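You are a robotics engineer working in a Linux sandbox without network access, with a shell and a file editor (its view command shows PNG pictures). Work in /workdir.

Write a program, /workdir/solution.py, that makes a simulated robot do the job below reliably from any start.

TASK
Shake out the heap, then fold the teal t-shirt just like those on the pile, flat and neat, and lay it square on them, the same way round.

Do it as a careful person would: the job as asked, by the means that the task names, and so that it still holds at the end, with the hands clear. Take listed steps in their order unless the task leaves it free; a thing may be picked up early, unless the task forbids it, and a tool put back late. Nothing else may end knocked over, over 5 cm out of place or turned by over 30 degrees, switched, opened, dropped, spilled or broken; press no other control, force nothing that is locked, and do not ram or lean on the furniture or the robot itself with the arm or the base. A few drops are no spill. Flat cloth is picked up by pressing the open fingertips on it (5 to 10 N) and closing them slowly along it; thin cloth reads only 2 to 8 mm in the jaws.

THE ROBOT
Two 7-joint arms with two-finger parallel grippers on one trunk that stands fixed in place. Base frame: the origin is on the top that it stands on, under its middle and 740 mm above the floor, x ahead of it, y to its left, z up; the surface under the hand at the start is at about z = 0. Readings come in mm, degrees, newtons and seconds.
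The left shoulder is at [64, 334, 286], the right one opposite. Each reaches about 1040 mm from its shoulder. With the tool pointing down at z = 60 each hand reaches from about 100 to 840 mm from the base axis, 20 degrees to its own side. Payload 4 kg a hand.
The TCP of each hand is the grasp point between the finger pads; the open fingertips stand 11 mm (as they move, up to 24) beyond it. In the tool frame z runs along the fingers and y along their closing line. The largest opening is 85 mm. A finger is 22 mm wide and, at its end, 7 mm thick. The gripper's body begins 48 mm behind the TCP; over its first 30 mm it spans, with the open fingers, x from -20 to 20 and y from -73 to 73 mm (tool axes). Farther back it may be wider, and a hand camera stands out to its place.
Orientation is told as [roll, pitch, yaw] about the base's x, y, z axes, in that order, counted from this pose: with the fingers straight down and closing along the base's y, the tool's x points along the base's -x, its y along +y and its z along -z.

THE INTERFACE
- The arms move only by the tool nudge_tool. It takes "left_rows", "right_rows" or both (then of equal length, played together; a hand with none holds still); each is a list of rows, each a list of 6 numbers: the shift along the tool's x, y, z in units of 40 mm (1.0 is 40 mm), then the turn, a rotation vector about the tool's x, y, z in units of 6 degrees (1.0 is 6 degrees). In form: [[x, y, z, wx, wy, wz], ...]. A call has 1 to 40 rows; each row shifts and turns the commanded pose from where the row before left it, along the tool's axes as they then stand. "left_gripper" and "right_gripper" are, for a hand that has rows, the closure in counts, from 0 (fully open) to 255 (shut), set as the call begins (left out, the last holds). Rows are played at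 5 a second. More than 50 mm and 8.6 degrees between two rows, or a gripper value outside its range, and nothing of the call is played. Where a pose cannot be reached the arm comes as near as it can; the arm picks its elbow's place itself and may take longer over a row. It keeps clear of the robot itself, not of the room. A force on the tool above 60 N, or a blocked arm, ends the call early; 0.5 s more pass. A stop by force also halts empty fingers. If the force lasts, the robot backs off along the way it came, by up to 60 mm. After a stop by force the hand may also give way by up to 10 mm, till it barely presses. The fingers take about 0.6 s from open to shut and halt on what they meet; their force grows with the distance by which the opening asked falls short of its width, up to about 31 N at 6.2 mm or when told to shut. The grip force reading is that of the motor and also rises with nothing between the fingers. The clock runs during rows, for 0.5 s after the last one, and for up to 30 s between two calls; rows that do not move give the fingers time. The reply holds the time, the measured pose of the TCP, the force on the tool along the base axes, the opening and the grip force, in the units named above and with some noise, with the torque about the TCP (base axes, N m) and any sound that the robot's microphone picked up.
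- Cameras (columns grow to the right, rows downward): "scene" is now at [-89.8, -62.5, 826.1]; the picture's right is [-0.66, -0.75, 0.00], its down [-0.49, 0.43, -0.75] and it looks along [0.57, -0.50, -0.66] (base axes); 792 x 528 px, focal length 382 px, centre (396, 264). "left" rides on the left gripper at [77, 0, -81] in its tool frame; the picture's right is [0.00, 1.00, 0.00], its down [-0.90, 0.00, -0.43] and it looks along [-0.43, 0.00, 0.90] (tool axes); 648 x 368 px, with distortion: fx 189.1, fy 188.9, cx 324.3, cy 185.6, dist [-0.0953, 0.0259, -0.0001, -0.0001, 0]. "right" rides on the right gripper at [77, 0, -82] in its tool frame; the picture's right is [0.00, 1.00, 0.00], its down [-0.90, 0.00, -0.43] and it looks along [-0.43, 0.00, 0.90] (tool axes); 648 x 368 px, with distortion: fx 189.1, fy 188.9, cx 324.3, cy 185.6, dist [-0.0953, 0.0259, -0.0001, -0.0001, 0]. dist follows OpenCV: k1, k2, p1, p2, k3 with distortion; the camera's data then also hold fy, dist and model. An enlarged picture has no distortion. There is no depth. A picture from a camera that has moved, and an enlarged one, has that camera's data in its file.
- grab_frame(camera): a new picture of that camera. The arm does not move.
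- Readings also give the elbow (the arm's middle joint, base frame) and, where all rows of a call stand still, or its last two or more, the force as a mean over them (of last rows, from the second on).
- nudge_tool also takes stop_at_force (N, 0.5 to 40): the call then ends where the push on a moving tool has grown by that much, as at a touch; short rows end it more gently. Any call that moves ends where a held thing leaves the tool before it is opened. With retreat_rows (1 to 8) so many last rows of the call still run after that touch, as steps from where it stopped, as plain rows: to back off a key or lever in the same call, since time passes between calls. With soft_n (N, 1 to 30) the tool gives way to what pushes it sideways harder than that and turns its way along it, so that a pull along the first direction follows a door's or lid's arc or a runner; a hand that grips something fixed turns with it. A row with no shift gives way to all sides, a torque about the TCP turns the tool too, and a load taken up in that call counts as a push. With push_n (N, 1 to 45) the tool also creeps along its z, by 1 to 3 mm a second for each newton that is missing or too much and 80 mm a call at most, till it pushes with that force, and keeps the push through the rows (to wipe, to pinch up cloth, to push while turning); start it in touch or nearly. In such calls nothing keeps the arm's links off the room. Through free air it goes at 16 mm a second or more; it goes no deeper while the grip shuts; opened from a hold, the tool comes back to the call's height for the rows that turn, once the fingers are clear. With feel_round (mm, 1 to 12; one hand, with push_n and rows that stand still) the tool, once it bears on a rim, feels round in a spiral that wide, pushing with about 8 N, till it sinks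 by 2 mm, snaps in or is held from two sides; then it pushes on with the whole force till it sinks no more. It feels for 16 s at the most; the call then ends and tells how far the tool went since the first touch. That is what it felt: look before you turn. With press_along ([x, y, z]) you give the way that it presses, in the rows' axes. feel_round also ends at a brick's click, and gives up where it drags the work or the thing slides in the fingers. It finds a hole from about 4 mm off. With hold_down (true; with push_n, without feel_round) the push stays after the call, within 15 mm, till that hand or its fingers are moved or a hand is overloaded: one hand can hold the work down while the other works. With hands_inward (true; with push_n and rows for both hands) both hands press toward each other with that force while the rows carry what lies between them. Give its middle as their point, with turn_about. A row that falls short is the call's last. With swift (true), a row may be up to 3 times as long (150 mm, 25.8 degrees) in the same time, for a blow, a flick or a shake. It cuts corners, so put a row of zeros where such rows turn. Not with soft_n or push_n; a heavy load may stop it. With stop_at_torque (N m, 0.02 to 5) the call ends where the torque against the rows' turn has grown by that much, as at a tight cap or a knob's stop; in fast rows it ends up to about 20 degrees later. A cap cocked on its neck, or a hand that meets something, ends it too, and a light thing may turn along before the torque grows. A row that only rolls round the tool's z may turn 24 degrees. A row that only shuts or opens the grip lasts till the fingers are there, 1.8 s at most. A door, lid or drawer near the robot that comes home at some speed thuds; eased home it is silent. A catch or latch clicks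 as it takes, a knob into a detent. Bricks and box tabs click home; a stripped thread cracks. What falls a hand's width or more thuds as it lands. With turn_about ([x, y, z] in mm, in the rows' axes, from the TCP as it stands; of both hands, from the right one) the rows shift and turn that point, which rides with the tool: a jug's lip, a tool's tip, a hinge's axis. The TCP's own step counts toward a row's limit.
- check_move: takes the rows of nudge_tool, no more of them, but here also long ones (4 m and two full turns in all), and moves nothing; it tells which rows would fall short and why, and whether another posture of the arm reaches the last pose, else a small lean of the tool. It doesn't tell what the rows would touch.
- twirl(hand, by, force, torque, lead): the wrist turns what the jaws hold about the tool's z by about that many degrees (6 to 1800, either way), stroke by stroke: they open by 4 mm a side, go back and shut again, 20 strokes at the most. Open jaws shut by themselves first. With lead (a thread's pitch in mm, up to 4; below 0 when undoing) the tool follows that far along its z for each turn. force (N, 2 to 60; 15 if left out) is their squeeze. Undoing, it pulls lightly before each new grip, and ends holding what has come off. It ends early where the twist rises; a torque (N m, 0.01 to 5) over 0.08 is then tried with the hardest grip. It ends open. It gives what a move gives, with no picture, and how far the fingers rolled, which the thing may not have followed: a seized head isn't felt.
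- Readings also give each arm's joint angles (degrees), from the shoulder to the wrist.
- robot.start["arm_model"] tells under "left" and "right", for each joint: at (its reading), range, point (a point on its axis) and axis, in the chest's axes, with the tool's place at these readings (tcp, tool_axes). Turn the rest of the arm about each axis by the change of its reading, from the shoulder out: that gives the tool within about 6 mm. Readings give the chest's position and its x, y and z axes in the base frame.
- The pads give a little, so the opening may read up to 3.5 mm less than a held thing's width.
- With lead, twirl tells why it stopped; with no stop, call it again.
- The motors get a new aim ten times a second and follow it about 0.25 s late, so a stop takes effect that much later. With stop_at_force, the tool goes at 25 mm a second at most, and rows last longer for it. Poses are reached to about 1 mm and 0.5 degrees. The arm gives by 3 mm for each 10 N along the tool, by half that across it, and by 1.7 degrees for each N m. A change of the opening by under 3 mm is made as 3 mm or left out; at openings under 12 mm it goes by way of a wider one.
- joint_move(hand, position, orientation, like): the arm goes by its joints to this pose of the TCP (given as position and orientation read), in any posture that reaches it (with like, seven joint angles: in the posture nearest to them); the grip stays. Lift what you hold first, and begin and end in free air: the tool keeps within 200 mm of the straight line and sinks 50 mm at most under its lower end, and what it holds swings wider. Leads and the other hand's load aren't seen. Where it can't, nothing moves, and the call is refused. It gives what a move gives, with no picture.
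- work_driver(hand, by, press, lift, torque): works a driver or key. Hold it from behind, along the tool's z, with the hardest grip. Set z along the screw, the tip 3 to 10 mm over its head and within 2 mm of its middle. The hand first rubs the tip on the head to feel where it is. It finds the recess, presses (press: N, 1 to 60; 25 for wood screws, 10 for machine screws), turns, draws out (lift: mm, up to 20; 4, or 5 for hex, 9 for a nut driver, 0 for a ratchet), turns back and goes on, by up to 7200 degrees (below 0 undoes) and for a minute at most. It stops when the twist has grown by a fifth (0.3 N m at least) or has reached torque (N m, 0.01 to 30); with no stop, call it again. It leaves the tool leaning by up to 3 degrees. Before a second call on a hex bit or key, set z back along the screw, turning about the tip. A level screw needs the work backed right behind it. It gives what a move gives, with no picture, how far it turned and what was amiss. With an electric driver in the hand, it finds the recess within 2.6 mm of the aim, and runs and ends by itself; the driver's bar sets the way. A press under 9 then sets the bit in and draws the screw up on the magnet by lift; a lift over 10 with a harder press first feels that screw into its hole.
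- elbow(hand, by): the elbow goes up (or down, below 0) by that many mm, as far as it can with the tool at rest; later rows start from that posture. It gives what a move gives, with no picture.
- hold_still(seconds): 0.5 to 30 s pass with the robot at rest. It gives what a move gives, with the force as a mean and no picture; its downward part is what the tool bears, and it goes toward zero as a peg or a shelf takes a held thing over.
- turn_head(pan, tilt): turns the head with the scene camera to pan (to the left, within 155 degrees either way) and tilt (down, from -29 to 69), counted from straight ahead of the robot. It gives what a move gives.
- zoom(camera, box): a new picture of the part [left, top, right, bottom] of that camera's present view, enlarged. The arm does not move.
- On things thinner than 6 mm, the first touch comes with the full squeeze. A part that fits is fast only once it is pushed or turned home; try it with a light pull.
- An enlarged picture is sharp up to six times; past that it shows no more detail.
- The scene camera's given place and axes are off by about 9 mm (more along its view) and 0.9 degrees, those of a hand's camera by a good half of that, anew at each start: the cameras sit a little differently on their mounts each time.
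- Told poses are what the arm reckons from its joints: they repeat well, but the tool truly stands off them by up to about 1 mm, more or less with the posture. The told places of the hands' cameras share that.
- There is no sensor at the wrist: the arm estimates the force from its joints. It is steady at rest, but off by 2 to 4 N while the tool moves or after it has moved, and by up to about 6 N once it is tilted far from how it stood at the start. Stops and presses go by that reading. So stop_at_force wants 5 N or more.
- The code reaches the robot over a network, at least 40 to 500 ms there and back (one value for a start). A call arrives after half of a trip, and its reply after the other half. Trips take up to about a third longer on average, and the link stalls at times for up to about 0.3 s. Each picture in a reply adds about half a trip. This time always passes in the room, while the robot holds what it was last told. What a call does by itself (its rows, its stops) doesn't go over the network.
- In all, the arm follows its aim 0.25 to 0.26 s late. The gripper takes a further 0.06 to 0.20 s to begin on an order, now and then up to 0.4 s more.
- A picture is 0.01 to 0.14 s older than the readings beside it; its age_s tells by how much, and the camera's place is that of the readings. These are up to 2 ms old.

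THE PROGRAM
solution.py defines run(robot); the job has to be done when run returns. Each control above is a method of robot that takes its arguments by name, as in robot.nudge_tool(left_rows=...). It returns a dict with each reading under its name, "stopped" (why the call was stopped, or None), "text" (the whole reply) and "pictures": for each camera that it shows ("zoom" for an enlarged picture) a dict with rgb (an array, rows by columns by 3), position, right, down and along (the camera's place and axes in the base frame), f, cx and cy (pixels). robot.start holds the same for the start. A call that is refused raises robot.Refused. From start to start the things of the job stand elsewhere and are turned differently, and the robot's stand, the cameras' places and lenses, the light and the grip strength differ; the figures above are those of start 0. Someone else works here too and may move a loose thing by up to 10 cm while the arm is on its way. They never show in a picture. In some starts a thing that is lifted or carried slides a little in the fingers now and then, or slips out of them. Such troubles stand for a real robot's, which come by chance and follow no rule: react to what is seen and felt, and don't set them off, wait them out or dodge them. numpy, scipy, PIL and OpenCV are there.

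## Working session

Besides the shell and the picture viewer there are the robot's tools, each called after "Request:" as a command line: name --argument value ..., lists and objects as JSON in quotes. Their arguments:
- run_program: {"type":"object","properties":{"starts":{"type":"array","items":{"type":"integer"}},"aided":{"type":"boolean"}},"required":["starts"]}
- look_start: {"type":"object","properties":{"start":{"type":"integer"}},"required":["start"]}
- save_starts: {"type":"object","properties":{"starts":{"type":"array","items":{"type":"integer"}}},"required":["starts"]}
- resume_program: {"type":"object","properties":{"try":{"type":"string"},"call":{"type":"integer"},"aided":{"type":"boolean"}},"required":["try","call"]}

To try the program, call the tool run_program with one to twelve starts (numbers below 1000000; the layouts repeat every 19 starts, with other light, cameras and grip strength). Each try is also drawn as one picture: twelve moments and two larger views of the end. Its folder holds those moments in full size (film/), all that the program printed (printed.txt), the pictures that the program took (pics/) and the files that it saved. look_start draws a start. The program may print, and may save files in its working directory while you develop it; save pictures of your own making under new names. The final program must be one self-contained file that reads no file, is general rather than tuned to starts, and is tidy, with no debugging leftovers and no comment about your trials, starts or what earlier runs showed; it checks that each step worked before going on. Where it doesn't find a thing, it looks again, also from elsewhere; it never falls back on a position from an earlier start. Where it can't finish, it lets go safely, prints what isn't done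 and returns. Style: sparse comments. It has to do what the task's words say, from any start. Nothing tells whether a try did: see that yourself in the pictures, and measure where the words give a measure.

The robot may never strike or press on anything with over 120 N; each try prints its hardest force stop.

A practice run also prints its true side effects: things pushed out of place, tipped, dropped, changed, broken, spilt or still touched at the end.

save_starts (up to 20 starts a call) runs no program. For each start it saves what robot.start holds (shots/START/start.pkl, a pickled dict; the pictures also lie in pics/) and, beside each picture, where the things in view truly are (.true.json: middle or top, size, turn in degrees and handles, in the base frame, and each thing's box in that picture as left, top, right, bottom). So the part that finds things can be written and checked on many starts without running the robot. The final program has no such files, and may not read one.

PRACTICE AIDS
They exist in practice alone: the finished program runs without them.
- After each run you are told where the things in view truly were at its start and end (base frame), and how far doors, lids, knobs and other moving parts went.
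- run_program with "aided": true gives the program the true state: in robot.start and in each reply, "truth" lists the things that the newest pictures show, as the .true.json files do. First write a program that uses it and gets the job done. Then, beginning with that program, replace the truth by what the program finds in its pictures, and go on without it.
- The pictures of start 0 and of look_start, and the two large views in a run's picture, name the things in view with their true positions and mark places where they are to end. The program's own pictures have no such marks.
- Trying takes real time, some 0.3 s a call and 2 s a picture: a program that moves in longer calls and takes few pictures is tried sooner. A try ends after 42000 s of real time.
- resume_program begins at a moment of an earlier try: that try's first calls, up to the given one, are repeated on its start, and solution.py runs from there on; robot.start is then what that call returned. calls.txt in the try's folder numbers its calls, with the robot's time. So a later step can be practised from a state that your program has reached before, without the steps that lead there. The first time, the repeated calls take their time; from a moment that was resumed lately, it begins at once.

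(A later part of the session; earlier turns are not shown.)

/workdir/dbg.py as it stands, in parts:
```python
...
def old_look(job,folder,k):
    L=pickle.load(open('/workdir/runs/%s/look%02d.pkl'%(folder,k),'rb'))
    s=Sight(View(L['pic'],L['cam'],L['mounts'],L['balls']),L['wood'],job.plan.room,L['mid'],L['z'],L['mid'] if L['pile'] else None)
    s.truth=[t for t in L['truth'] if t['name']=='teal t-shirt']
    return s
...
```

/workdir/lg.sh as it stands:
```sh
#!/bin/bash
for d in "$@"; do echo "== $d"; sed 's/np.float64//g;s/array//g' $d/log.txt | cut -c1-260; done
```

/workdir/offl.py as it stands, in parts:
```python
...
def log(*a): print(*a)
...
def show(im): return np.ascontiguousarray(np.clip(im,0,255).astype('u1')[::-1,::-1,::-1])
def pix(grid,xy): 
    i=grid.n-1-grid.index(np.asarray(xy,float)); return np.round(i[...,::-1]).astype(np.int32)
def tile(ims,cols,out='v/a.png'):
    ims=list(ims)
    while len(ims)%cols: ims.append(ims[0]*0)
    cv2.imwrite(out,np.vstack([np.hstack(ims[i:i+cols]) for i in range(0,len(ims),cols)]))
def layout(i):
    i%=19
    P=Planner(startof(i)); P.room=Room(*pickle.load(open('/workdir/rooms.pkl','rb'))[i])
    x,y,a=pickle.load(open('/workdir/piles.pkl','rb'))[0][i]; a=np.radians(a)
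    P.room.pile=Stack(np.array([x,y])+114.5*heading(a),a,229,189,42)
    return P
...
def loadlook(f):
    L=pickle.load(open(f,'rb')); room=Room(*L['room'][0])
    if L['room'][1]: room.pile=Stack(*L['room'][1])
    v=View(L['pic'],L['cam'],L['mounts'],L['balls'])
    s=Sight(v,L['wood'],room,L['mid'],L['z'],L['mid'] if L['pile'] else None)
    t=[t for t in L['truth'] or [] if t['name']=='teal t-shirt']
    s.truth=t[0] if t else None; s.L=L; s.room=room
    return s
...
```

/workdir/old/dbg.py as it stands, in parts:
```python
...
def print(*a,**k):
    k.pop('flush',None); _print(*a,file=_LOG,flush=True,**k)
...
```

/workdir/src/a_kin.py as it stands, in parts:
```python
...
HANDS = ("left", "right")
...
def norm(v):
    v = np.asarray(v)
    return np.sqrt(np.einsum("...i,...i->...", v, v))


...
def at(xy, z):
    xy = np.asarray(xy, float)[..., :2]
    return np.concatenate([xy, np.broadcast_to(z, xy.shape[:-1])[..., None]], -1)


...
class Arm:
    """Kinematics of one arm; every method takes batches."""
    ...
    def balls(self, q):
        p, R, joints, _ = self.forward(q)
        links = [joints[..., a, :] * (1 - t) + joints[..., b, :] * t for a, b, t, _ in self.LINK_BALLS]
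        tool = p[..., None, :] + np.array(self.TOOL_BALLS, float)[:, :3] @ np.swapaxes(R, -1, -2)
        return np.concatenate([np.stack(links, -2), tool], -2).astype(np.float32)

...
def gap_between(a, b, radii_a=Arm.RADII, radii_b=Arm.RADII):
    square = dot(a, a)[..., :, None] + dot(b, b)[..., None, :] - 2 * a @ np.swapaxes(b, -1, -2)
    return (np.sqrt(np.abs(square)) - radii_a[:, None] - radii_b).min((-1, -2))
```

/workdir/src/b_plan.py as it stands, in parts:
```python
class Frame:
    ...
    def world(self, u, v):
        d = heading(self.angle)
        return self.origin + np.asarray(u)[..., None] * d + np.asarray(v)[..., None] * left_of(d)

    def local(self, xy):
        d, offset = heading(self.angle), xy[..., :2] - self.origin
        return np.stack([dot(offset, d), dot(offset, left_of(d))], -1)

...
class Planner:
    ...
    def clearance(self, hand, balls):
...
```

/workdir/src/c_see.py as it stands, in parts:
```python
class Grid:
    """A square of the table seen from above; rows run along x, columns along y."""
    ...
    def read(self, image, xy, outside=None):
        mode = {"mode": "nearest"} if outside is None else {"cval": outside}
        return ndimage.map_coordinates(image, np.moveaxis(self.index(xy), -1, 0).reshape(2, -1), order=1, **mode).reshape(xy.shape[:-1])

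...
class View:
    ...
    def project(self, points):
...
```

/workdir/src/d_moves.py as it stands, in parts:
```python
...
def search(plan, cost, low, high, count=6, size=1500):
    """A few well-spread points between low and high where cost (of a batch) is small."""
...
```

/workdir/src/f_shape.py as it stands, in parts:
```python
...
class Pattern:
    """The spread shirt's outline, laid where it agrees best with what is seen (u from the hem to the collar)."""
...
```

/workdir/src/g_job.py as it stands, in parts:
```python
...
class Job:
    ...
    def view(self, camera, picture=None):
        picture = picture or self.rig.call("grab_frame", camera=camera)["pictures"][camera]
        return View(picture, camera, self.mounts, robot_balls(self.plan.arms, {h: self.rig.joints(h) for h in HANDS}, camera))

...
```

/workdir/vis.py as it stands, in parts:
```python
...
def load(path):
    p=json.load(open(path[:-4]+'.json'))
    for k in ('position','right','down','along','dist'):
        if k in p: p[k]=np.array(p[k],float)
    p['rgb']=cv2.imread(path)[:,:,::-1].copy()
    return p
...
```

View /workdir/v/a.png

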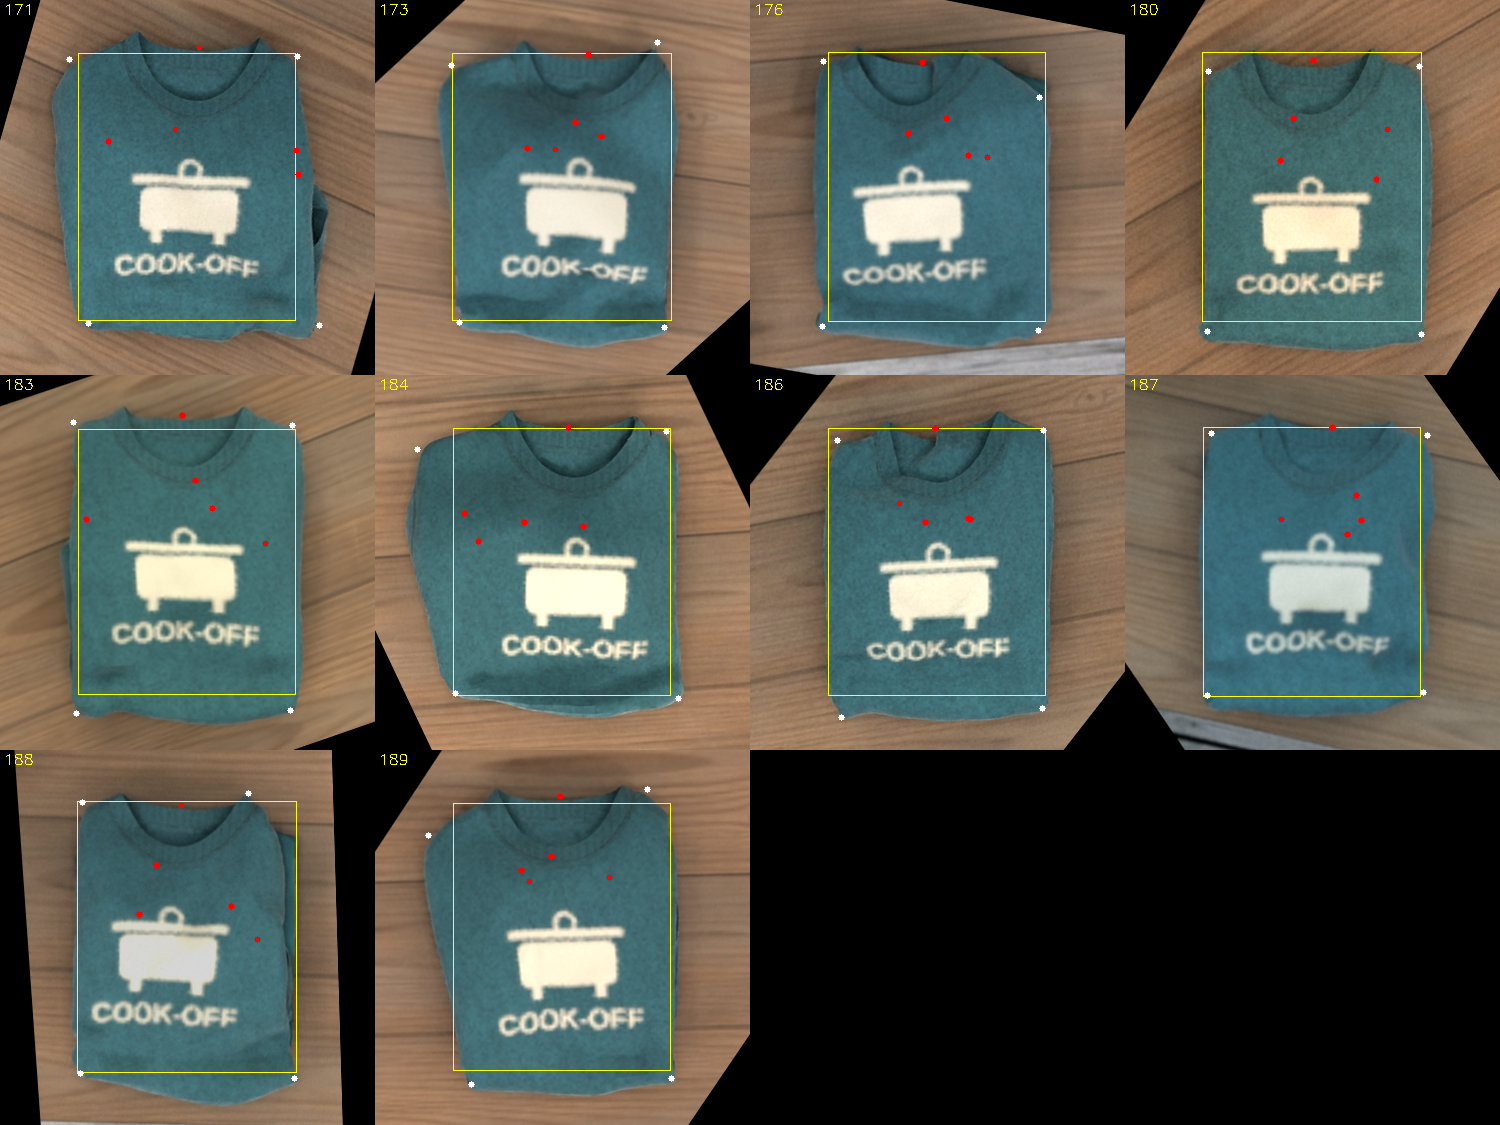

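```bash
cd /workdir && for n in 171 179 183 176 187 188; do echo "== $n"; sed 's/np.float64//g;s/array//g' runs/038_start$n/log.txt | grep -E -B2 -A1 "short|stopped|LEANT|refused|travel" | grep -v -E "^--|look|pattern|jaws" | cut -c1-420; done
```

```text
== 171
  408 > stretch
  409  perform at call 42 t 100 cost 0.2 r [ 673. -525.    0.]>[ 741. -493.   12.] a[-3.  4. -1.] l [ 347. -229.    0.]>[612. -71.  12.] a[186.   1.  -0.]
  470   stopped 47 nudge_tool stopped in row 1 (right hand): the held thing left the tool; the commanded pose is now the measured one
  470   short 47 [('right', ([-0.,  1.,  1.])), ('left', ([ 2., -2.,  3.]))] [('right', [673.0, -524.3, 27.1], [-18.4, 59.6, 2.9, 61.6, -7.9, 57.2, 53.1], [0.3, 1.2, 0.6], 'free 64'), ('left', [348.9, -231.1, 28.2], [65.9, 59.4, 6.9, 61.9, -6.4, 59.2, -114.5], [1.1, -0.2, 0.1], 'free 66')] gap 88
== 179
  198   travel right False off 184 [ -7.  16. -36.  98.  10.  69. 149.] [153.  20. -10.  48.   7. 105. -35.]
 1727  done True call 138 t 413
 1728   travel left False off 90 [146.  73.  89.  61. -82. 100. 137.] [165.  27.  -1.  81.   3.  76.  74.]
 1731   travel right False off 40 [142.  18. -28.  62.  14.  93. -28.] [101.   7.   8.  92.  17.  67. -24.]
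 1936   revise 12.065236768515012 12.920495853833696
 1937   revise 12.065236768515012 12.816098709525033
 1985   short 157 [('right', ([-399., -274.,  424.])), ('left', ([-395., -278.,  434.]))] [('right', [-593.2, -395.4, 456.1], [145.5, 38.8, -50.4, 54.0, -9.1, 67.4, -34.8], [-2.1, -4.0, -1.2], 'free 24'), ('left', [-781.7, -133.5, 468.2], [160.7, 68.9, 7.9, 2.4, 38.9, 44.2, 119.9], [2.4, -0.5, 1.0], 'free 170')] gap 156
 2194  done True call 174 t 522
 2194   travel left False off 75 [144.  70.  84.  61. -82.  98. 136.] [160.  20.   9.  85.  -7.  84. 123.]
 2202   travel right False off 52 [158.  19. -10.  46.  10. 106. -41.] [105.  10.  29.  73. -17. 109.   9.]
 2596  perform at call 211 t 633 cost 2.3 r [-460. -140.    0.]>[-192.  308.   58.] a[176.  -6.  -2.] l [-382.  -56.    0.]>[-84. 267.  58.] a[179.  12.  -1.]
 2607   refused joint_move it found no way there; nothing moved
 2607   refused joint_move it found no way there; nothing moved
 2607   travel left False off 2 [137.  39.  -7.  85.  10.  46. -15.] [137.  40.  -5.  85.   9.  44. -13.]
 2615   refused joint_move it found no way there; nothing moved
 2617   refused joint_move it found no way there; nothing moved
 2617   travel right False off 17 [167.  38.   4.  59. -18.  76.  66.] [173.  47.  21.  72. -11.  68.  70.]
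 2623   refused joint_move it found no way there; nothing moved
 2626   refused joint_move it found no way there; nothing moved
 2626   travel right False off 24 [162.  23.  -2.  62.  -6.  60.  74.] [173.  47.  21.  72. -11.  68.  70.]
 2634   refused joint_move it found no way there; nothing moved
 2634   refused joint_move it found no way there; nothing moved
 2634   travel left False off 27 [132.  12. -22.  92.  19.  58.  -5.] [137.  40.  -5.  85.   9.  44. -13.]
 2636   refused joint_move it found no way there; nothing moved
 2636   refused joint_move it found no way there; nothing moved
 2636   travel left False off 35 [133.   9. -12.  91.   0.  79. -25.] [137.  40.  -5.  85.   9.  44. -13.]
 2638 Traceback (most recent call last):
== 183
 2352  perform at call 172 t 474 cost 1.7 r [145. 224.  -1.]>[247.   9.   8.] a[ -4. -12.  -4.] l [435. 125.  -1.]>[532. 130.   8.] a[  2. -11.   1.]
 2563   short 180 [('right', ([-140.,  343.,  318.])), ('left', ([-148.,  345.,  308.]))] [('right', [106.3, 354.6, 351.1], [66.2, 51.6, 4.4, 40.4, -56.7, 91.0, -41.9], [0.6, 1.7, 0.1], 'free 5'), ('left', [383.1, 476.4, 341.1], [-32.1, -6.8, -1.2, 109.9, -8.5, 59.0, 16.4], [-2.3, -0.3, -0.3], 'free 140')] gap 19
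 2575   stopped 181 nudge_tool stopped in row 2 (left hand): the arm was blocked (arm near the other arm); the commanded pose is now the measured one
 2575   short 181 [('right', ([-139.,  342.,  318.])), ('left', ([-145.,  338.,  301.]))] [('right', [106.7, 353.8, 350.8], [66.1, 51.5, 4.4, 40.7, -56.7, 90.9, -41.7], [0.5, 0.3, -0.2], 'free 5'), ('left', [386.7, 469.3, 334.7], [-31.5, -6.3, -2.0, 110.5, -8.4, 58.1, 14.8], [-0.2, -0.5, 0.6], 'free 143')] gap 19
 2585   stopped 182 nudge_tool stopped in row 1 (left hand): the arm was blocked (arm near the other arm); the commanded pose is now the measured one
 2585   short 182 [('right', ([-139.,  342.,  318.])), ('left', ([-145.,  338.,  302.]))] [('right', [106.9, 353.8, 350.7], [66.1, 51.5, 4.4, 40.7, -56.7, 90.9, -41.7], [0.5, 0.6, -0.4], 'free 5'), ('left', [386.4, 469.3, 334.9], [-31.5, -6.4, -2.0, 110.5, -8.4, 58.1, 14.9], [-1.2, 0.3, 0.1], 'free 142')] gap 20
 2600   LEANT 183 the left upper arm leant on something, up to 4 N
 3159  done False call 221 t 608
 3159   travel right False off 43 [ 66.  64.  16.  30. -17.  91. -66.] [ 73.  21.  -5.  66.  -7.  98. -64.]
== 176
  204   refused joint_move it found no way there; nothing moved
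  229 > trail
  233  perform at call 40 t 104 cost 0.9 l [ 96. -87.   0.]>[-375. -227.   15.] a[ 4.  3. -0.]
  239   travel right False off 132 [150.  15.  -6.  65.   4.  94.   3.] [ 18.  15. -11.  74.  -9. 106.  63.]
  472  done True call 58 t 158
  472   travel left False off 84 [ -37.  -67. -112.   50.  -70.   78.   67.] [-53.  -2. -28.  81.   3.  86.  94.]
  488   travel right False off 142 [146.  -1.  -2.  34. -95.  48. -52.] [  4.  29. -13.  83.   5.  74. -42.]
  490   refused joint_move it found no way there; nothing moved
== 187
 2342  done True call 195 t 522
 2343   refused joint_move it found no way there; nothing moved
== 188
    0 variant 9
   48   refused joint_move it found no way there; nothing moved
```

```bash
cd /workdir && sed 's/np.float64//g;s/array//g' runs/038_start179/log.txt | awk '$1>1745 && $1<2020' | cut -c1-250; sed -n '172,225p' runs/038_start183/calls.txt | cut -c1-130 | head -24;  sed 's/np.float64//g;s/array//g' runs/038_start183/log.txt | awk '$1>2345 && $1<3170' | cut -c1-200; ls runs/038_start183/ | tr '\n' ' '
```

```text
 1747 look 10 call 148 right mid [-405.7  -63.7] area 113708 ink 0 blind 0.04 eye [-418.  -98.  535.] top 30.0 open 0.78
 1747 side 1 line [76.  92.2] got [97.2 99.2]
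 1747 SPOILT a side did not fold straight
 1747  pattern match 0.62 untidy 3.9 flaw 147 collar 4 sides 147 12 up False [-430.  -94.] 139.0
 1747  try edge -1 flip False
 1747 > hang [[  10. -136.]
 1748  perform at call 148 t 438 cost 1.4 r [-190. -121.   -1.]>[-195. -121.    8.] a[-5.  1.  2.] l [-375.  146.   -1.]>[-384.  146.    8.] a[5. 9. 2.]
 1867   jaws 0 [34.3, 34.1] > [5.7, 4.7] Fz [10.7, 7.4] [7.5, 4.2]
 1936   revise 110.37156141607065 12.065236768515012
 1936   revise 12.065236768515012 12.920495853833696
 1937   revise 12.065236768515012 12.816098709525033
 1985   short 157 [('right', ([-399., -274.,  424.])), ('left', ([-395., -278.,  434.]))] [('right', [-593.2, -395.4, 456.1], [145.5, 38.8, -50.4, 54.0, -9.1, 67.4, -34.8], [-2.1, -4.0, -1.2], 'free 24'), ('left', [-781.7, -133.5, 468.2], [160.7, 68.
172 475.3 s zoom
173 484.6 s joint_move
174 488.8 s joint_move
175 489.9 s joint_move
176 491.5 s nudge_tool
177 493.1 s nudge_tool
178 499.4 s nudge_tool
179 505.0 s nudge_tool
180 507.6 s nudge_tool
181 508.7 s nudge_tool
182 509.6 s nudge_tool
183 511.4 s nudge_tool
184 512.5 s nudge_tool
185 515.8 s joint_move
186 519.6 s joint_move
187 519.9 s grab_frame
188 525.3 s joint_move
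189 525.7 s grab_frame
190 527.9 s joint_move
191 528.2 s grab_frame
192 528.7 s zoom
193 533.2 s joint_move
194 536.3 s joint_move
195 539.9 s joint_move
 2346 look 13 call 172 left mid [347.2 311.7] area 113884 ink 0 blind 0.03 eye [374. 360. 531.] top 30.0 open 0.77
 2346 side 1 line [76.  91.6] got [95.5 96.7]
 2346 SPOILT a side did not fold straight
 2347  pattern match 0.62 untidy 4.0 flaw 151 collar 12 sides 151 11 up False [349. 351.] 356.0
 2347  try edge -1 flip False
 2347 > hang [[  16. -141.]
 2352  perform at call 172 t 474 cost 1.7 r [145. 224.  -1.]>[247.   9.   8.] a[ -4. -12.  -4.] l [435. 125.  -1.]>[532. 130.   8.] a[  2. -11.   1.]
 2467   jaws 0 [34.0, 34.0] > [4.3, 4.0] Fz [4.5, 7.1] [2.2, 4.7]
 2563   short 180 [('right', ([-140.,  343.,  318.])), ('left', ([-148.,  345.,  308.]))] [('right', [106.3, 354.6, 351.1], [66.2, 51.6, 4.4, 40.4, -56.7, 91.0, -41.9], [0.6, 1.7, 0.1], 'free 5'), ('l
 2575   stopped 181 nudge_tool stopped in row 2 (left hand): the arm was blocked (arm near the other arm); the commanded pose is now the measured one
 2575   short 181 [('right', ([-139.,  342.,  318.])), ('left', ([-145.,  338.,  301.]))] [('right', [106.7, 353.8, 350.8], [66.1, 51.5, 4.4, 40.7, -56.7, 90.9, -41.7], [0.5, 0.3, -0.2], 'free 5'), ('
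 2585   stopped 182 nudge_tool stopped in row 1 (left hand): the arm was blocked (arm near the other arm); the commanded pose is now the measured one
 2585   short 182 [('right', ([-139.,  342.,  318.])), ('left', ([-145.,  338.,  302.]))] [('right', [106.9, 353.8, 350.7], [66.1, 51.5, 4.4, 40.7, -56.7, 90.9, -41.7], [0.5, 0.6, -0.4], 'free 5'), ('
 2600   LEANT 183 the left upper arm leant on something, up to 4 N
 2600   jaws 26 [4.0, 2.9] > [25.9, 25.9] Fz [-0.4, 0.1] [0.4, 1.1]
 2609  done False call 184 t 512
 2719 look 14 call 192 left mid [251.4 450.2] area 40872 ink 32 blind 0.10 eye [258. 441. 540.] top 72.0 open 0.29
 2719 > stretch
 2721  perform at call 192 t 528 cost 1.4 r [424. 492.   0.]>[543. 191.  12.] a[-54.  34.   9.] l [ 62. 407.   0.]>[539. 556.  12.] a[212. -35.   7.]
 2875   jaws 0 [45.1, 44.9] > [4.0, 4.8] Fz [6.5, 3.9] [3.7, 8.2]
 3026   jaws 26 [3.1, 3.6] > [26.4, 26.4] Fz [-0.7, 2.1] [1.0, -1.1]
 3037  done True call 205 t 568
 3044 look 15 call 208 left mid [458.1 355.8] area 77204 ink 1968 blind 0.06 eye [353. 401. 520.] top 58.0 open 0.54
 3044  pattern match 0.42 untidy 5.8 flaw 140 collar 12 sides 140 130 up False [511. 407.] 260.0
 3044  try edge 3 flip False
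 3044 > hang [[ 405.  135.]
 3052  perform at call 208 t 572 cost 1.1 r [350. 270.  -1.]>[490. 161.   8.] a[ 9. -5.  3.] l [611. 192.  -1.]>[555. 428.   8.] a[ 1.  1. -0.]
 3090   jaws 0 [34.4, 34.4] > [2.4, 0.0] Fz [5.7, -1.1] [5.8, -1.0]
 3133   jaws 0 [43.2] > [0.0] Fz [0.3] [0.5]
 3148   jaws 34 [2.4, 0.0] > [33.6, 34.0] Fz [5.9, 0.5] [2.6, -0.6]
 3159  done False call 221 t 608
 3159   travel right False off 43 [ 66.  64.  16.  30. -17.  91. -66.] [ 73.  21.  -5.  66.  -7.  98. -64.]
calls.txt film film.png log.txt look01.pkl look02.pkl look03.pkl look04.pkl look05.pkl look06.pkl look07.pkl look08.pkl look09.pkl look10.pkl look11.pkl look12.pkl look13.pkl look14.pkl look15.pkl look16.pkl look17.pkl look18.pkl look19.pkl look20.pkl look21.pkl look22.pkl look23.pkl look24.pkl pics plan027.pkl plan041.pkl plan059.pkl plan072.pkl plan089.pkl plan107.pkl plan127.pkl plan148.pkl plan158.pkl plan172.pkl plan192.pkl plan208.pkl plan233.pkl plan248.pkl plan264.pkl plan274.pkl plan288.pkl plan304.pkl plan326.pkl printed.txt snap_end.png solution.py state.pkl 
```

```bash
cd /workdir && sed -n 60,194p src/a_kin.py
```

```text
def wrap(a):
    return (a + np.pi) % (2 * np.pi) - np.pi


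def at(xy, z):
    xy = np.asarray(xy, float)[..., :2]
    return np.concatenate([xy, np.broadcast_to(z, xy.shape[:-1])[..., None]], -1)


def spin(axis, a):
    a = np.asarray(a, float)
    i, j = (axis + 1) % 3, (axis + 2) % 3
    R = np.zeros(a.shape + (3, 3))
    R[..., axis, axis] = 1
    R[..., i, i] = R[..., j, j] = np.cos(a)
    R[..., j, i] = np.sin(a)
    R[..., i, j] = -R[..., j, i]
    return R


def attitude(a):
    """Tool axes from (yaw, lean about the closing line, lean across it)."""
    a = np.asarray(a, float)
    return spin(2, a[..., 0]) @ spin(1, a[..., 1]) @ spin(0, a[..., 2]) @ TOOL_DOWN


def attitude_of(R):
    M = R @ TOOL_DOWN
    a = np.array([math.atan2(M[1, 0], M[0, 0]), -math.asin(np.clip(M[2, 0], -1, 1)), math.atan2(M[2, 1], M[2, 2])])
    return a


def rotvec(R):
    return Rotation.from_matrix(R.reshape(-1, 3, 3)).as_rotvec().reshape(R.shape[:-2] + (3,))


def rotmat(w):
    return Rotation.from_rotvec(w.reshape(-1, 3)).as_matrix().reshape(w.shape[:-1] + (3, 3))


def segment_distance(p, a, b):
    p, b = p - a, b - a
    t = np.clip(np.einsum("...i,...i->...", p, b) / np.maximum(dot(b, b), 1e-9), 0, 1)
    return norm(p - t[..., None] * b)


class Arm:
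    """Kinematics of one arm; every method takes batches."""

    LINK_BALLS = [(1, 3, 0.3, 55), (1, 3, 0.55, 50), (1, 3, 0.8, 55), (1, 3, 1.0, 72),
                  (3, 5, 0.35, 50), (3, 5, 0.7, 50), (3, 5, 1.0, 66)]
    TOOL_BALLS = [(0, 0, -230, 48), (0, 0, -165, 48), (55, 0, -160, 35), (0, 0, -105, 42), (77, 25, -88, 22),
                  (77, -25, -88, 22), (0, 42, -62, 24), (0, -42, -62, 24), (0, 0, -25, 20)]
    RADII = np.array([b[3] for b in LINK_BALLS + TOOL_BALLS], np.float32)

    def __init__(self, model, chest):
        R, t, points, axes = np.eye(3), np.zeros(3), [], []
        for p, a, q in zip(np.array(model["point"]) + chest, unit(model["axis"]), np.radians(model["at"])):
            points.append(R @ p + t)
            axes.append(R @ a)
            back = rotmat(-q * a)
            t, R = t + R @ (p - back @ p), R @ back
        self.points = np.array(points)
        self.axis = np.abs(axes).argmax(1)
        self.sign = np.sign(np.array(axes)[range(7), self.axis])
        self.tcp = R @ (np.array(model["tcp"]) + chest) + t
        self.axes = np.round(R @ np.array(model["tool_axes"]).T)
        self.low, self.high = np.radians(model["range"]).T
        self.shoulder = np.r_[self.points[0, :2], self.points[1, 2]]
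        self.upper, self.fore = np.diff(self.points[[1, 3, 5], 2])
        self.hand = self.tcp[2] - self.points[5, 2]

    def forward(self, q):
        """TCP, tool axes, and the joints' places and axes."""
        steps = np.diff(np.vstack([self.points, self.tcp]), axis=0)
        cos, sin = np.cos(q)[..., None], np.sin(self.sign * q)[..., None]
        frame = [np.broadcast_to(e, q.shape[:-1] + (3,)) for e in np.eye(3)]
        p = np.broadcast_to(self.points[0], q.shape[:-1] + (3,))
        joints, axes = [], []
        for k, axis in enumerate(self.axis):
            joints.append(p)
            axes.append(frame[axis] * self.sign[k])
            i, j, c, s = (axis + 1) % 3, (axis + 2) % 3, cos[..., k, :], sin[..., k, :]
            frame[i], frame[j] = c * frame[i] + s * frame[j], c * frame[j] - s * frame[i]
            p = p + sum(e * step for e, step in zip(frame, steps[k]) if abs(step) > 0.3)
        return p, np.stack(frame, -1) @ self.axes, np.stack(joints, -2), np.stack(axes, -2)

    def inverse(self, p, R, swivel, flip=False, rounds=3):
        """Joint angles for a pose, with the third joint at swivel, and by how much they miss it."""
        goal = p - self.hand * R[..., 2] - self.shoulder
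        swivel = np.broadcast_to(swivel, goal.shape[:-1])
        aim = goal
        for _ in range(rounds):
            bend = np.arccos(np.clip((norm(aim) ** 2 - self.upper ** 2 - self.fore ** 2) / (2 * self.upper * self.fore), -1, 1))
            a, b = self.fore * np.sin(bend) * np.cos(swivel), self.fore * np.sin(bend) * np.sin(swivel)
            r = np.sqrt(np.maximum(aim[..., 0] ** 2 + aim[..., 1] ** 2 - b * b, 0))
            lift = np.arctan2(r, aim[..., 2]) - np.arctan2(a, self.upper + self.fore * np.cos(bend))
            turn = wrap(bearing(aim) - np.arctan2(b, r))
            fore = spin(2, turn) @ spin(1, lift) @ spin(2, swivel) @ spin(1, bend)
            M = np.swapaxes(fore, -1, -2) @ R @ self.axes.T
            side = np.where((M[..., 0, 2] < 0) != flip, -1.0, 1.0)
            q = np.stack([turn, lift, swivel, bend, np.arctan2(side * M[..., 1, 2], side * M[..., 0, 2]),
                          side * np.arccos(np.clip(M[..., 2, 2], -1, 1)),
                          np.arctan2(side * M[..., 2, 1], -side * M[..., 2, 0])], -1) * self.sign
            miss = p - self.forward(q)[0]
            aim = aim + miss
        return q, norm(miss)

    def follow(self, q, p, R):
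        """The joints' way along poses (..., n, 3): the robot takes the least joint motion."""
        way = []
        for k in range(p.shape[-2]):
            here, frame, joints, axes = self.forward(q)
            turn = 0.5 * cross(np.swapaxes(frame, -1, -2), np.swapaxes(R[..., k, :, :], -1, -2)).sum(-2)
            e = np.concatenate([(p[..., k, :] - here) / 400, turn], -1)
            J = np.concatenate([cross(axes, here[..., None, :] - joints) / 400, axes], -1)
            step = J @ np.linalg.solve(np.swapaxes(J, -1, -2) @ J + 5e-4 * np.eye(6), e[..., None])
            q = q + np.clip(step[..., 0], -0.5, 0.5)
            way.append(q)
        way = np.stack(way, -2)
        return way, norm(self.forward(way)[0] - p)

    def balls(self, q):
        p, R, joints, _ = self.forward(q)
        links = [joints[..., a, :] * (1 - t) + joints[..., b, :] * t for a, b, t, _ in self.LINK_BALLS]
        tool = p[..., None, :] + np.array(self.TOOL_BALLS, float)[:, :3] @ np.swapaxes(R, -1, -2)
        return np.concatenate([np.stack(links, -2), tool], -2).astype(np.float32)

    def slack(self, q):
        return np.degrees(np.minimum(q - self.low, self.high - q).min(-1))


def gap_between(a, b, radii_a=Arm.RADII, radii_b=Arm.RADII):
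    square = dot(a, a)[..., :, None] + dot(b, b)[..., None, :] - 2 * a @ np.swapaxes(b, -1, -2)
```

```bash
cd /workdir && cat > /tmp/p.py <<'E'
from offl import *
P=layout(183)
qr=np.radians([66.2, 51.6, 4.4, 40.4, -56.7, 91.0, -41.9]); ql=np.radians([-32.1, -6.8, -1.2, 109.9, -8.5, 59.0, 16.4])
a,b=P.arms['left'].balls(ql),P.arms['right'].balls(qr)
G=norm(a[:,None]-b[None])-Arm.RADII[:,None]-Arm.RADII[None]
for k in np.argsort(G.ravel())[:5]: i,j=np.unravel_index(k,G.shape); print('left',i,a[i],'right',j,b[j],G[i,j])
print('shoulder',P.arms['left'].shoulder, (norm(b-P.arms['left'].shoulder)-Arm.RADII).round())
pl=pickle.load(open('runs/038_start183/plan172.pkl','rb'))
for h in pl: print(h,pl[h]['tips'].round().astype(int).tolist()); print(np.degrees(pl[h]['angles']).round().astype(int).tolist())
B={h:P.arms[h].balls(pl[h]['way']) for h in pl}
print(gap_between(B['left'],B['right']).round()); print(P.clearance('right',B['right']).round())
pl=pickle.load(open('runs/038_start179/plan148.pkl','rb')); P=layout(179)
for h in pl: print(h,pl[h]['tips'].round().astype(int).tolist()); print(np.degrees(pl[h]['angles']).round().astype(int).tolist()); print(np.degrees(pl[h]['way'][::4]).round())
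print(np.degrees(P.arms['left'].high))
E
python3 - <<'E'
import sys; sys.path.insert(0,'/workdir'); exec(open('/tmp/p.py').read())
E
grep -h -o "leant.*" runs/*/log.txt | sort | uniq -c; grep -l LEANT runs/*/log.txt; grep -h "arm near" runs/*/log.txt | wc -l
```

```text
left 0 [ 44.5 326.6 411. ] right 15 [124.9 346.2 365.9] 19.273415
left 0 [ 44.5 326.6 411. ] right 14 [147.8 368.5 411.8] 32.554817
left 0 [ 44.5 326.6 411. ] right 10 [183.5 320.1 413.7] 42.202286
left 0 [ 44.5 326.6 411. ] right 13 [156.1 299.8 364.2] 45.014297
left 0 [ 44.5 326.6 411. ] right 8 [227.4 300.5 449.5] 85.79785
shoulder [ 60.  330.  285.7] [524. 472. 428. 394. 361. 330. 312. 252. 188. 204. 136. 154. 169. 104. 134.  84.]
right [[145, 224, 99], [145, 224, -1], [150, 238, 90], [182, 338, 420], [273, 288, 440], [307, 307, 456], [229, 378, 468], [37, 503, 477], [134, 275, 233], [220, 73, 45], [247, 9, 8], [249, 4, 8], [249, 4, 108]]
[[518, -12, -4], [518, -12, -4], [525, -1, -26], [533, 9, -47], [557, 3, -46], [562, -4, -46], [578, -3, -52], [575, -2, -59], [575, -56, -33], [565, -32, -13], [555, -7, 7], [555, -7, 7], [555, -7, 7]]
left [[435, 125, 99], [435, 125, -1], [440, 139, 90], [475, 238, 420], [561, 403, 440], [537, 515, 456], [457, 588, 468], [322, 624, 477], [419, 397, 233], [505, 195, 45], [532, 130, 8], [534, 126, 8], [534, 126, 108]]
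[[523, -11, 1], [523, -11, 1], [518, 3, 8], [513, 17, 14], [557, 27, 7], [580, 37, 1], [588, 36, -5], [575, 35, -11], [549, 11, 10], [558, 2, 7], [567, -8, 3], [567, -8, 3], [567, -8, 3]]
[ 25.  33.  34.  71. 117. 100.  72.  41.  27.  36.  23.  56.  89. 122. 139. 126. 122. 105.  97.  85.  79.  62.  45.  31.  15.  13.  31.  64.  47.  53.  44.  44.  45.
  46.  94. 154. 151. 152. 150. 139.]
[ 50.  52.  52.  48.  46.  39.  32.  31.  39.  68.  83. 108. 125. 136. 152. 168. 198. 209. 186. 162. 137. 121. 115.  80.  49.  26.   2.  14.  48.  82. 109. 128. 104.
  79.  92.  14.  20.  16.  54.  84.]
right [[-190, -121, 99], [-190, -121, -1], [-202, -130, 90], [-287, -191, 416], [-363, -241, 432], [-445, -297, 447], [-534, -360, 460], [-629, -428, 472], [-429, -287, 231], [-252, -162, 45], [-195, -121, 8], [-190, -119, 8], [-190, -119, 108]]
[[300, 1, 2], [300, 1, 2], [300, -2, 5], [299, -5, 9], [307, 4, 1], [313, 12, -6], [321, 6, -31], [327, 0, -55], [307, 4, -4], [309, 5, -4], [310, 6, -4], [310, 6, -4], [310, 6, -4]]
[[124.  21. -23. 124.  16.  38. -38.]
 [129.  24. -24. 120.  18.  43. -45.]
 [134.  14. -30.  88.  10.  88. -45.]
 [150.  19. -34.  59.  14. 104. -52.]
 [148.  28. -44.  51.   1.  81. -42.]
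 [143.  32. -47.  65.  -5.  65. -38.]
 [155.  25. -31.  87.  16.  66. -61.]
 [136.  25. -27. 123.  20.  30. -48.]
 [125.  33. -15. 135.  34.   8. -40.]]
left [[-375, 146, 99], [-375, 146, -1], [-387, 137, 90], [-474, 79, 416], [-567, 15, 432], [-656, -46, 447], [-739, -104, 460], [-818, -161, 472], [-618, -19, 231], [-441, 106, 45], [-384, 146, 8], [-379, 149, 8], [-379, 149, 108]]
[[309, 9, 2], [309, 9, 2], [291, 1, -18], [272, -6, -39], [280, -19, -50], [285, -33, -60], [282, -56, -54], [276, -80, -49], [298, -25, -23], [300, -15, -14], [301, -6, -5], [301, -6, -5], [301, -6, -5]]
[[139.  36. -19.  96.   2.  50.  75.]
 [144.  28. -16. 116.  15.  20.  79.]
 [122.  15. -35.  98.   3.  38. 108.]
 [132.  20. -29.  80.  17.  30. 105.]
 [159.  44.   0.  49.  50.  26.  97.]
 [166.  59.   5.  27.  53.  50.  97.]
 [163.  52.  -5.  42.  34.  70.  75.]
 [163.  42.  -4.  90.  34.  43.  53.]
 [155.  43. -11. 104.  27.  34.  54.]]
[175. 126. 175. 145. 175. 117. 175.]
      1 leant on something, up to 31 N
      1 leant on something, up to 4 N
runs/038_start183/log.txt
2
```

```bash
cd /workdir && cat > sf.py <<'E'
from offl import *
import sys,re
# rows: each side fold: look before (with plan) and the look after
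S=int(sys.argv[1]); ims=[]
for d in sys.argv[3:]:
    lines=open(d+'/log.txt').read().split('\n'); last=None; pend=None; n=0
    for l in lines:
        m=re.match(r' *\d+ look (\d+) ',l)
        if m:
            last=int(m[1])
            if pend and pend[2]:
                a,b=loadlook('%s/look%02d.pkl'%(d,pend[0])),loadlook('%s/look%02d.pkl'%(d,last)); F=pend[1]
                for s in (a,b):
                    g=Grid((210,0),270,540/S); xy=F.world(g.xy[...,0],g.xy[...,1]); uv=s.view.project(at(xy,8)).astype('f4')
                    im=show(cv2.remap(s.view.rgb,uv[...,0],uv[...,1],cv2.INTER_LINEAR)*min(2.2,95/np.median(s.rgb[s.mask].mean(-1))))
                    for v in (1,-1): cv2.line(im,tuple(pix(g,(0,v*76)).tolist()),tuple(pix(g,(420,v*97)).tolist()),(0,255,255),1)
                    for x in pend[2].values():
                        cv2.circle(im,tuple(pix(g,F.local(x['tips'][1])).tolist()),3,(0,0,255),-1); cv2.circle(im,tuple(pix(g,F.local(x['tips'][-3])).tolist()),3,(0,255,0),-1)
                    cv2.putText(im,'%s:%d'%(d.split('start')[1],pend[0] if s is a else last),(3,14),0,0.5,(0,255,255),1)
                    if s is b or pend[3]: ims.append(im)
                pend=None
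        if 'pattern match' in l: fresh=True; pl=last
        if '> turn_in' in l:
            if fresh: F0=Pattern(loadlook('%s/look%02d.pkl'%(d,pl))).frame
            pend=[last,F0,None,fresh]; fresh=False
        m=re.search(r'perform at call (\d+)',l)
        if m and pend: pend[2]=pickle.load(open('%s/plan%03d.pkl'%(d,int(m[1])),'rb'))
tile(ims,int(sys.argv[2]))
E
python3 sf.py 300 6 runs/038_start{171,179,182,183,187} >/dev/null
```

```text
(no output)
```

View /workdir/v/a.png

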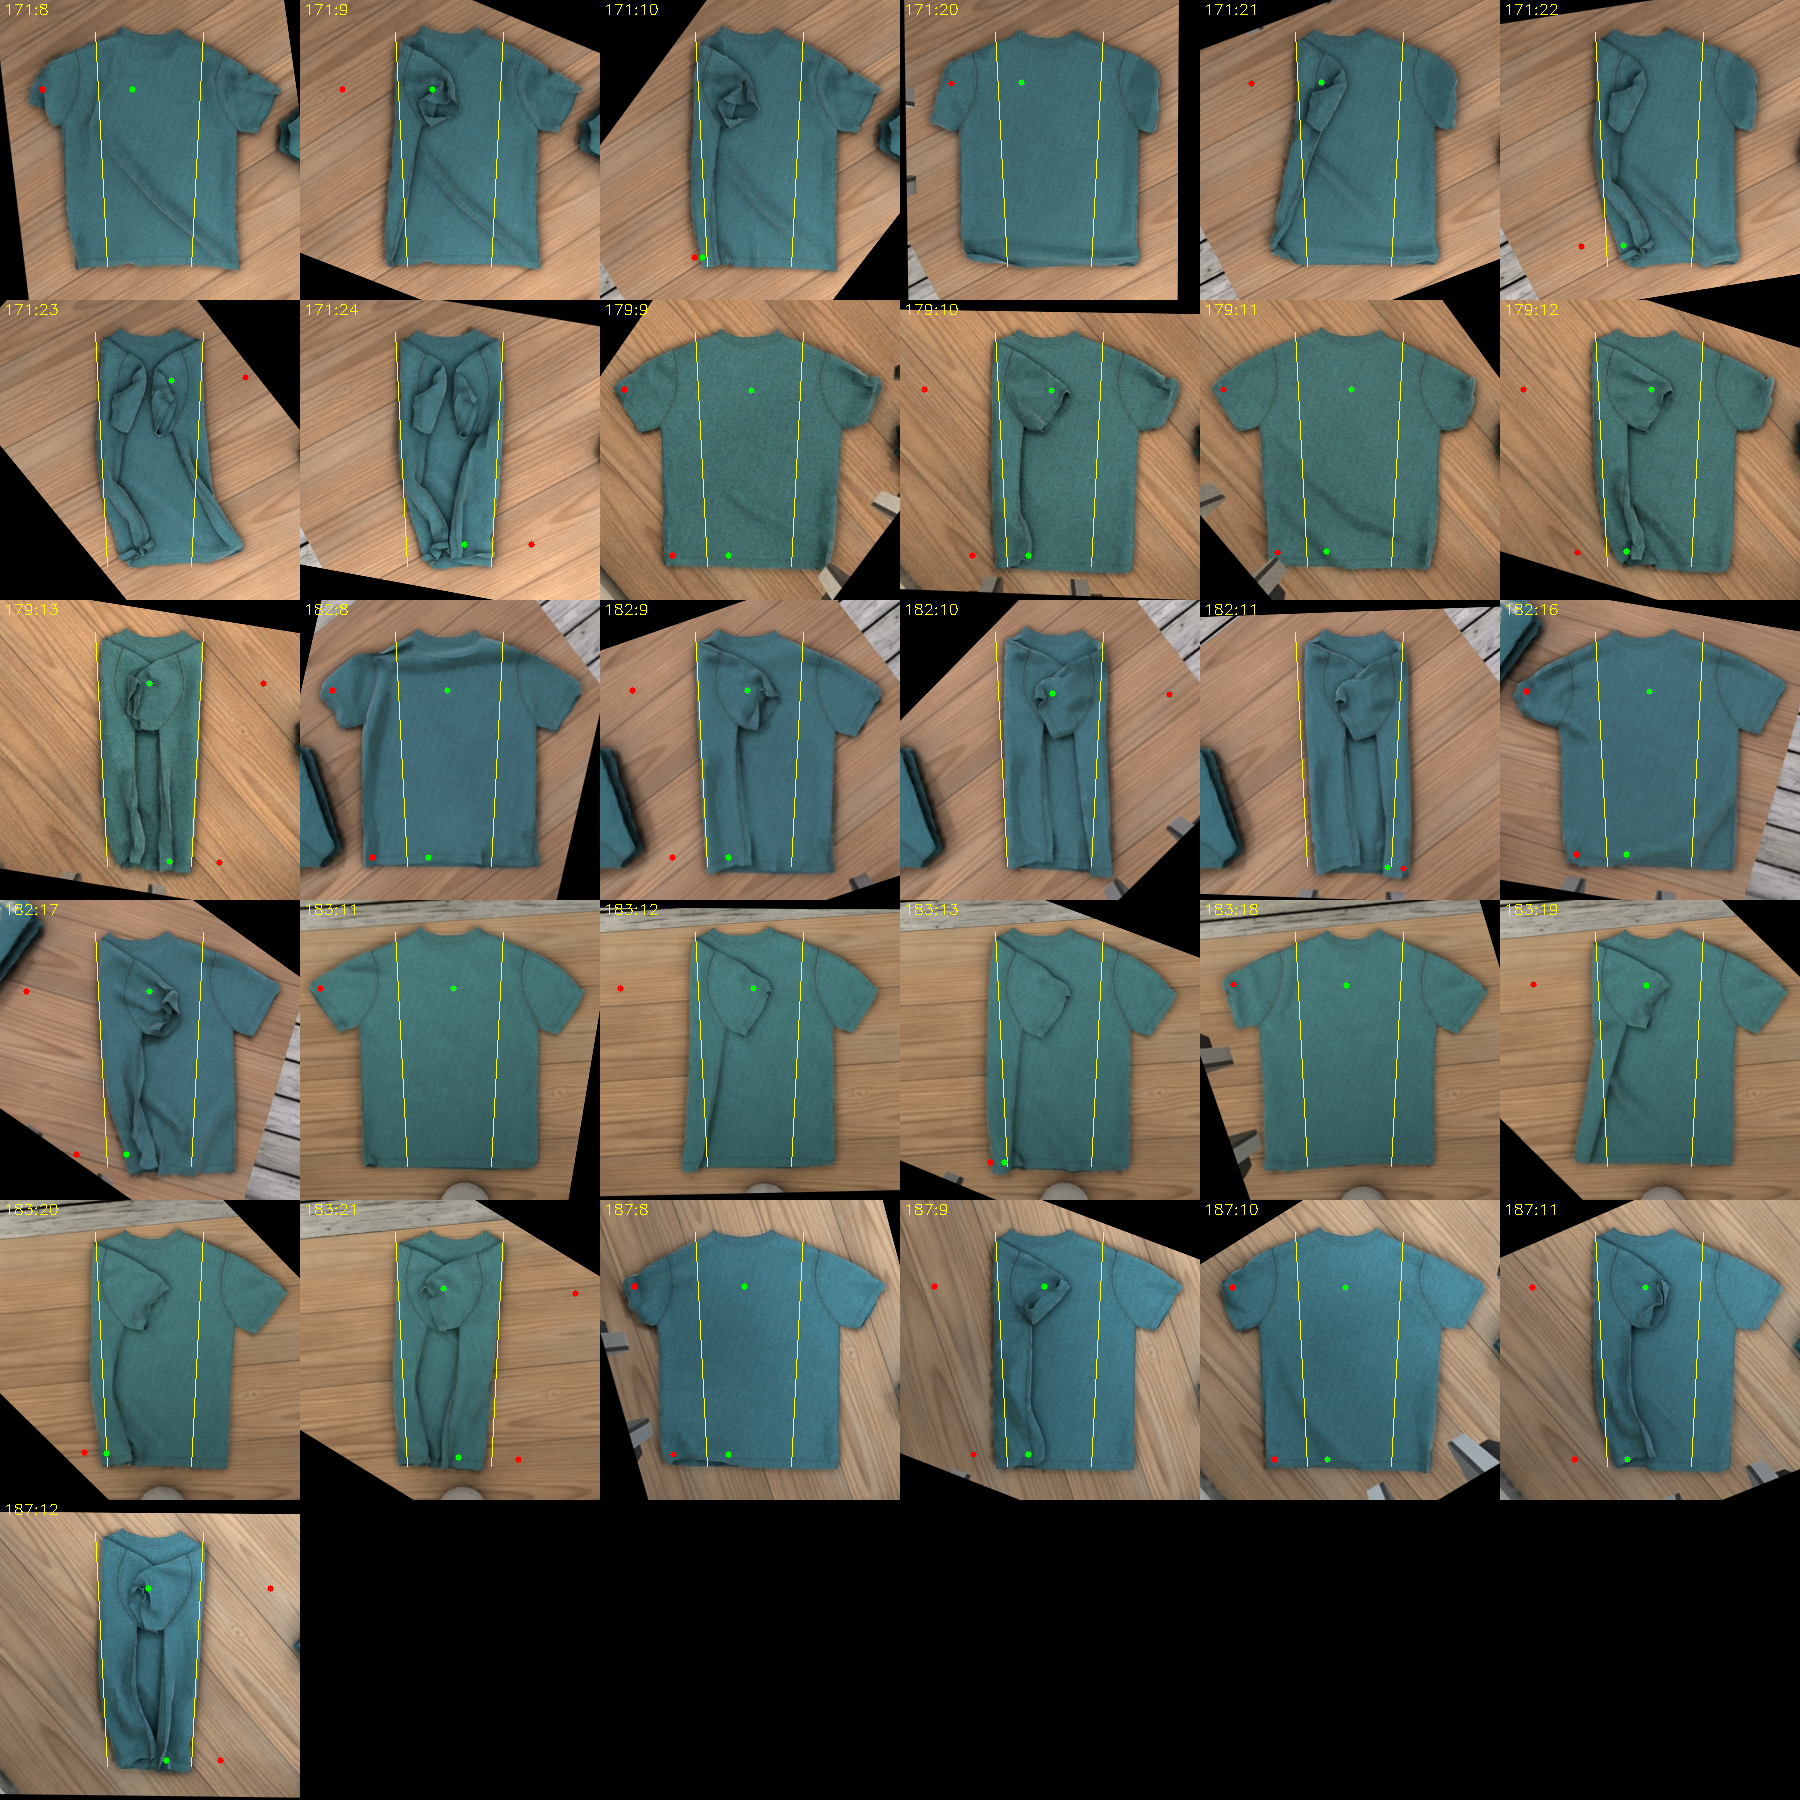

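```bash
cd /workdir && cat > /tmp/p.py <<'E'
from offl import *
import re
for d in sorted(glob.glob('runs/038_*')):
    n=int(d.split('start')[1]); P=layout(n); txt=open(d+'/log.txt').read(); out=[]
    for f in sorted(glob.glob(d+'/plan*.pkl')):
        pl=pickle.load(open(f,'rb'))
        if len(pl)<2: continue
        a,b=[P.arms[h].balls(pl[h]['way']) for h in HANDS]
        G=norm(a[:,:,None]-b[:,None])-Arm.RADII[:,None]-Arm.RADII[None]
        k,i,j=np.unravel_index(G.argmin(),G.shape); i0,j0=np.unravel_index(G[0].argmin(),G[0].shape)
        up=min(G[:,:4].min(),G[:,:,:4].min())
        if G.min()<22 or up<30: out.append('%s: first %.0f(%d,%d) min %.0f(%d,%d) up %.0f'%(f[-7:-4],G[0].min(),i0,j0,G.min(),i,j,up))
    print(n,' | '.join(out))
E
python3 - <<'E'
import sys; sys.path.insert(0,'/workdir'); exec(open('/tmp/p.py').read())
E
sed -n '208,242p' runs/038_start179/calls.txt | cut -c1-100 | tr '\n' ';'
```

```text
171 054: first 119(6,5) min 22(11,2) up 22 | 154: first 13(6,1) min 12(6,0) up 12 | 186: first 18(6,4) min 15(6,1) up 15 | 323: first 20(10,12) min 20(10,12) up 26
173 
176 108: first 141(6,6) min 18(7,11) up 90
179 094: first 17(6,6) min 17(6,6) up 197 | 128: first 19(6,5) min 13(5,4) up 32 | 164: first 32(6,5) min 6(5,4) up 6 | 211: first 8(11,10) min 8(11,10) up 84
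180 061: first 62(6,5) min 28(6,0) up 28 | 120: first 28(1,6) min 28(1,6) up 28
182 093: first 29(6,1) min 24(6,1) up 24 | 165: first 45(6,0) min 25(6,0) up 25
183 059: first 58(1,6) min 24(1,14) up 24 | 072: first 127(11,10) min 11(6,6) up 180 | 172: first 25(1,6) min 13(0,15) up 13 | 208: first 12(4,6) min 12(4,6) up 14 | 288: first 34(0,6) min 25(0,6) up 25
184 
186 060: first 41(6,0) min 25(6,4) up 28
187 095: first 33(6,6) min 17(9,11) up 119 | 116: first 24(6,5) min 17(6,4) up 66 | 150: first 23(6,5) min 13(5,4) up 27 | 181: first 20(6,5) min 20(6,5) up 117 | 208: first 17(12,14) min 17(12,14) up 77
188 228: first 14(11,13) min 14(11,13) up 78
189 103: first 36(6,0) min 20(6,0) up 20
208 629.5 s zoom;209 632.7 s joint_move;210 633.0 s grab_frame;211 633.5 s zoom;212 646.1 s joint_move;213 650.0 s joint_move;214 655.7 s joint_move;215 656.8 s joint_move;216 658.6 s joint_move;217 661.2 s joint_move;218 663.5 s joint_move;219 665.3 s joint_move;220 667.9 s joint_move;221 671.6 s joint_move;222 674.1 s joint_move;223 676.2 s joint_move;224 677.6 s joint_move;225 679.3 s joint_move;226 681.2 s joint_move;227 682.9 s joint_move;228 685.0 s joint_move;229 687.8 s joint_move;230 690.5 s joint_move;231 693.2 s joint_move;232 696.8 s joint_move;
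```

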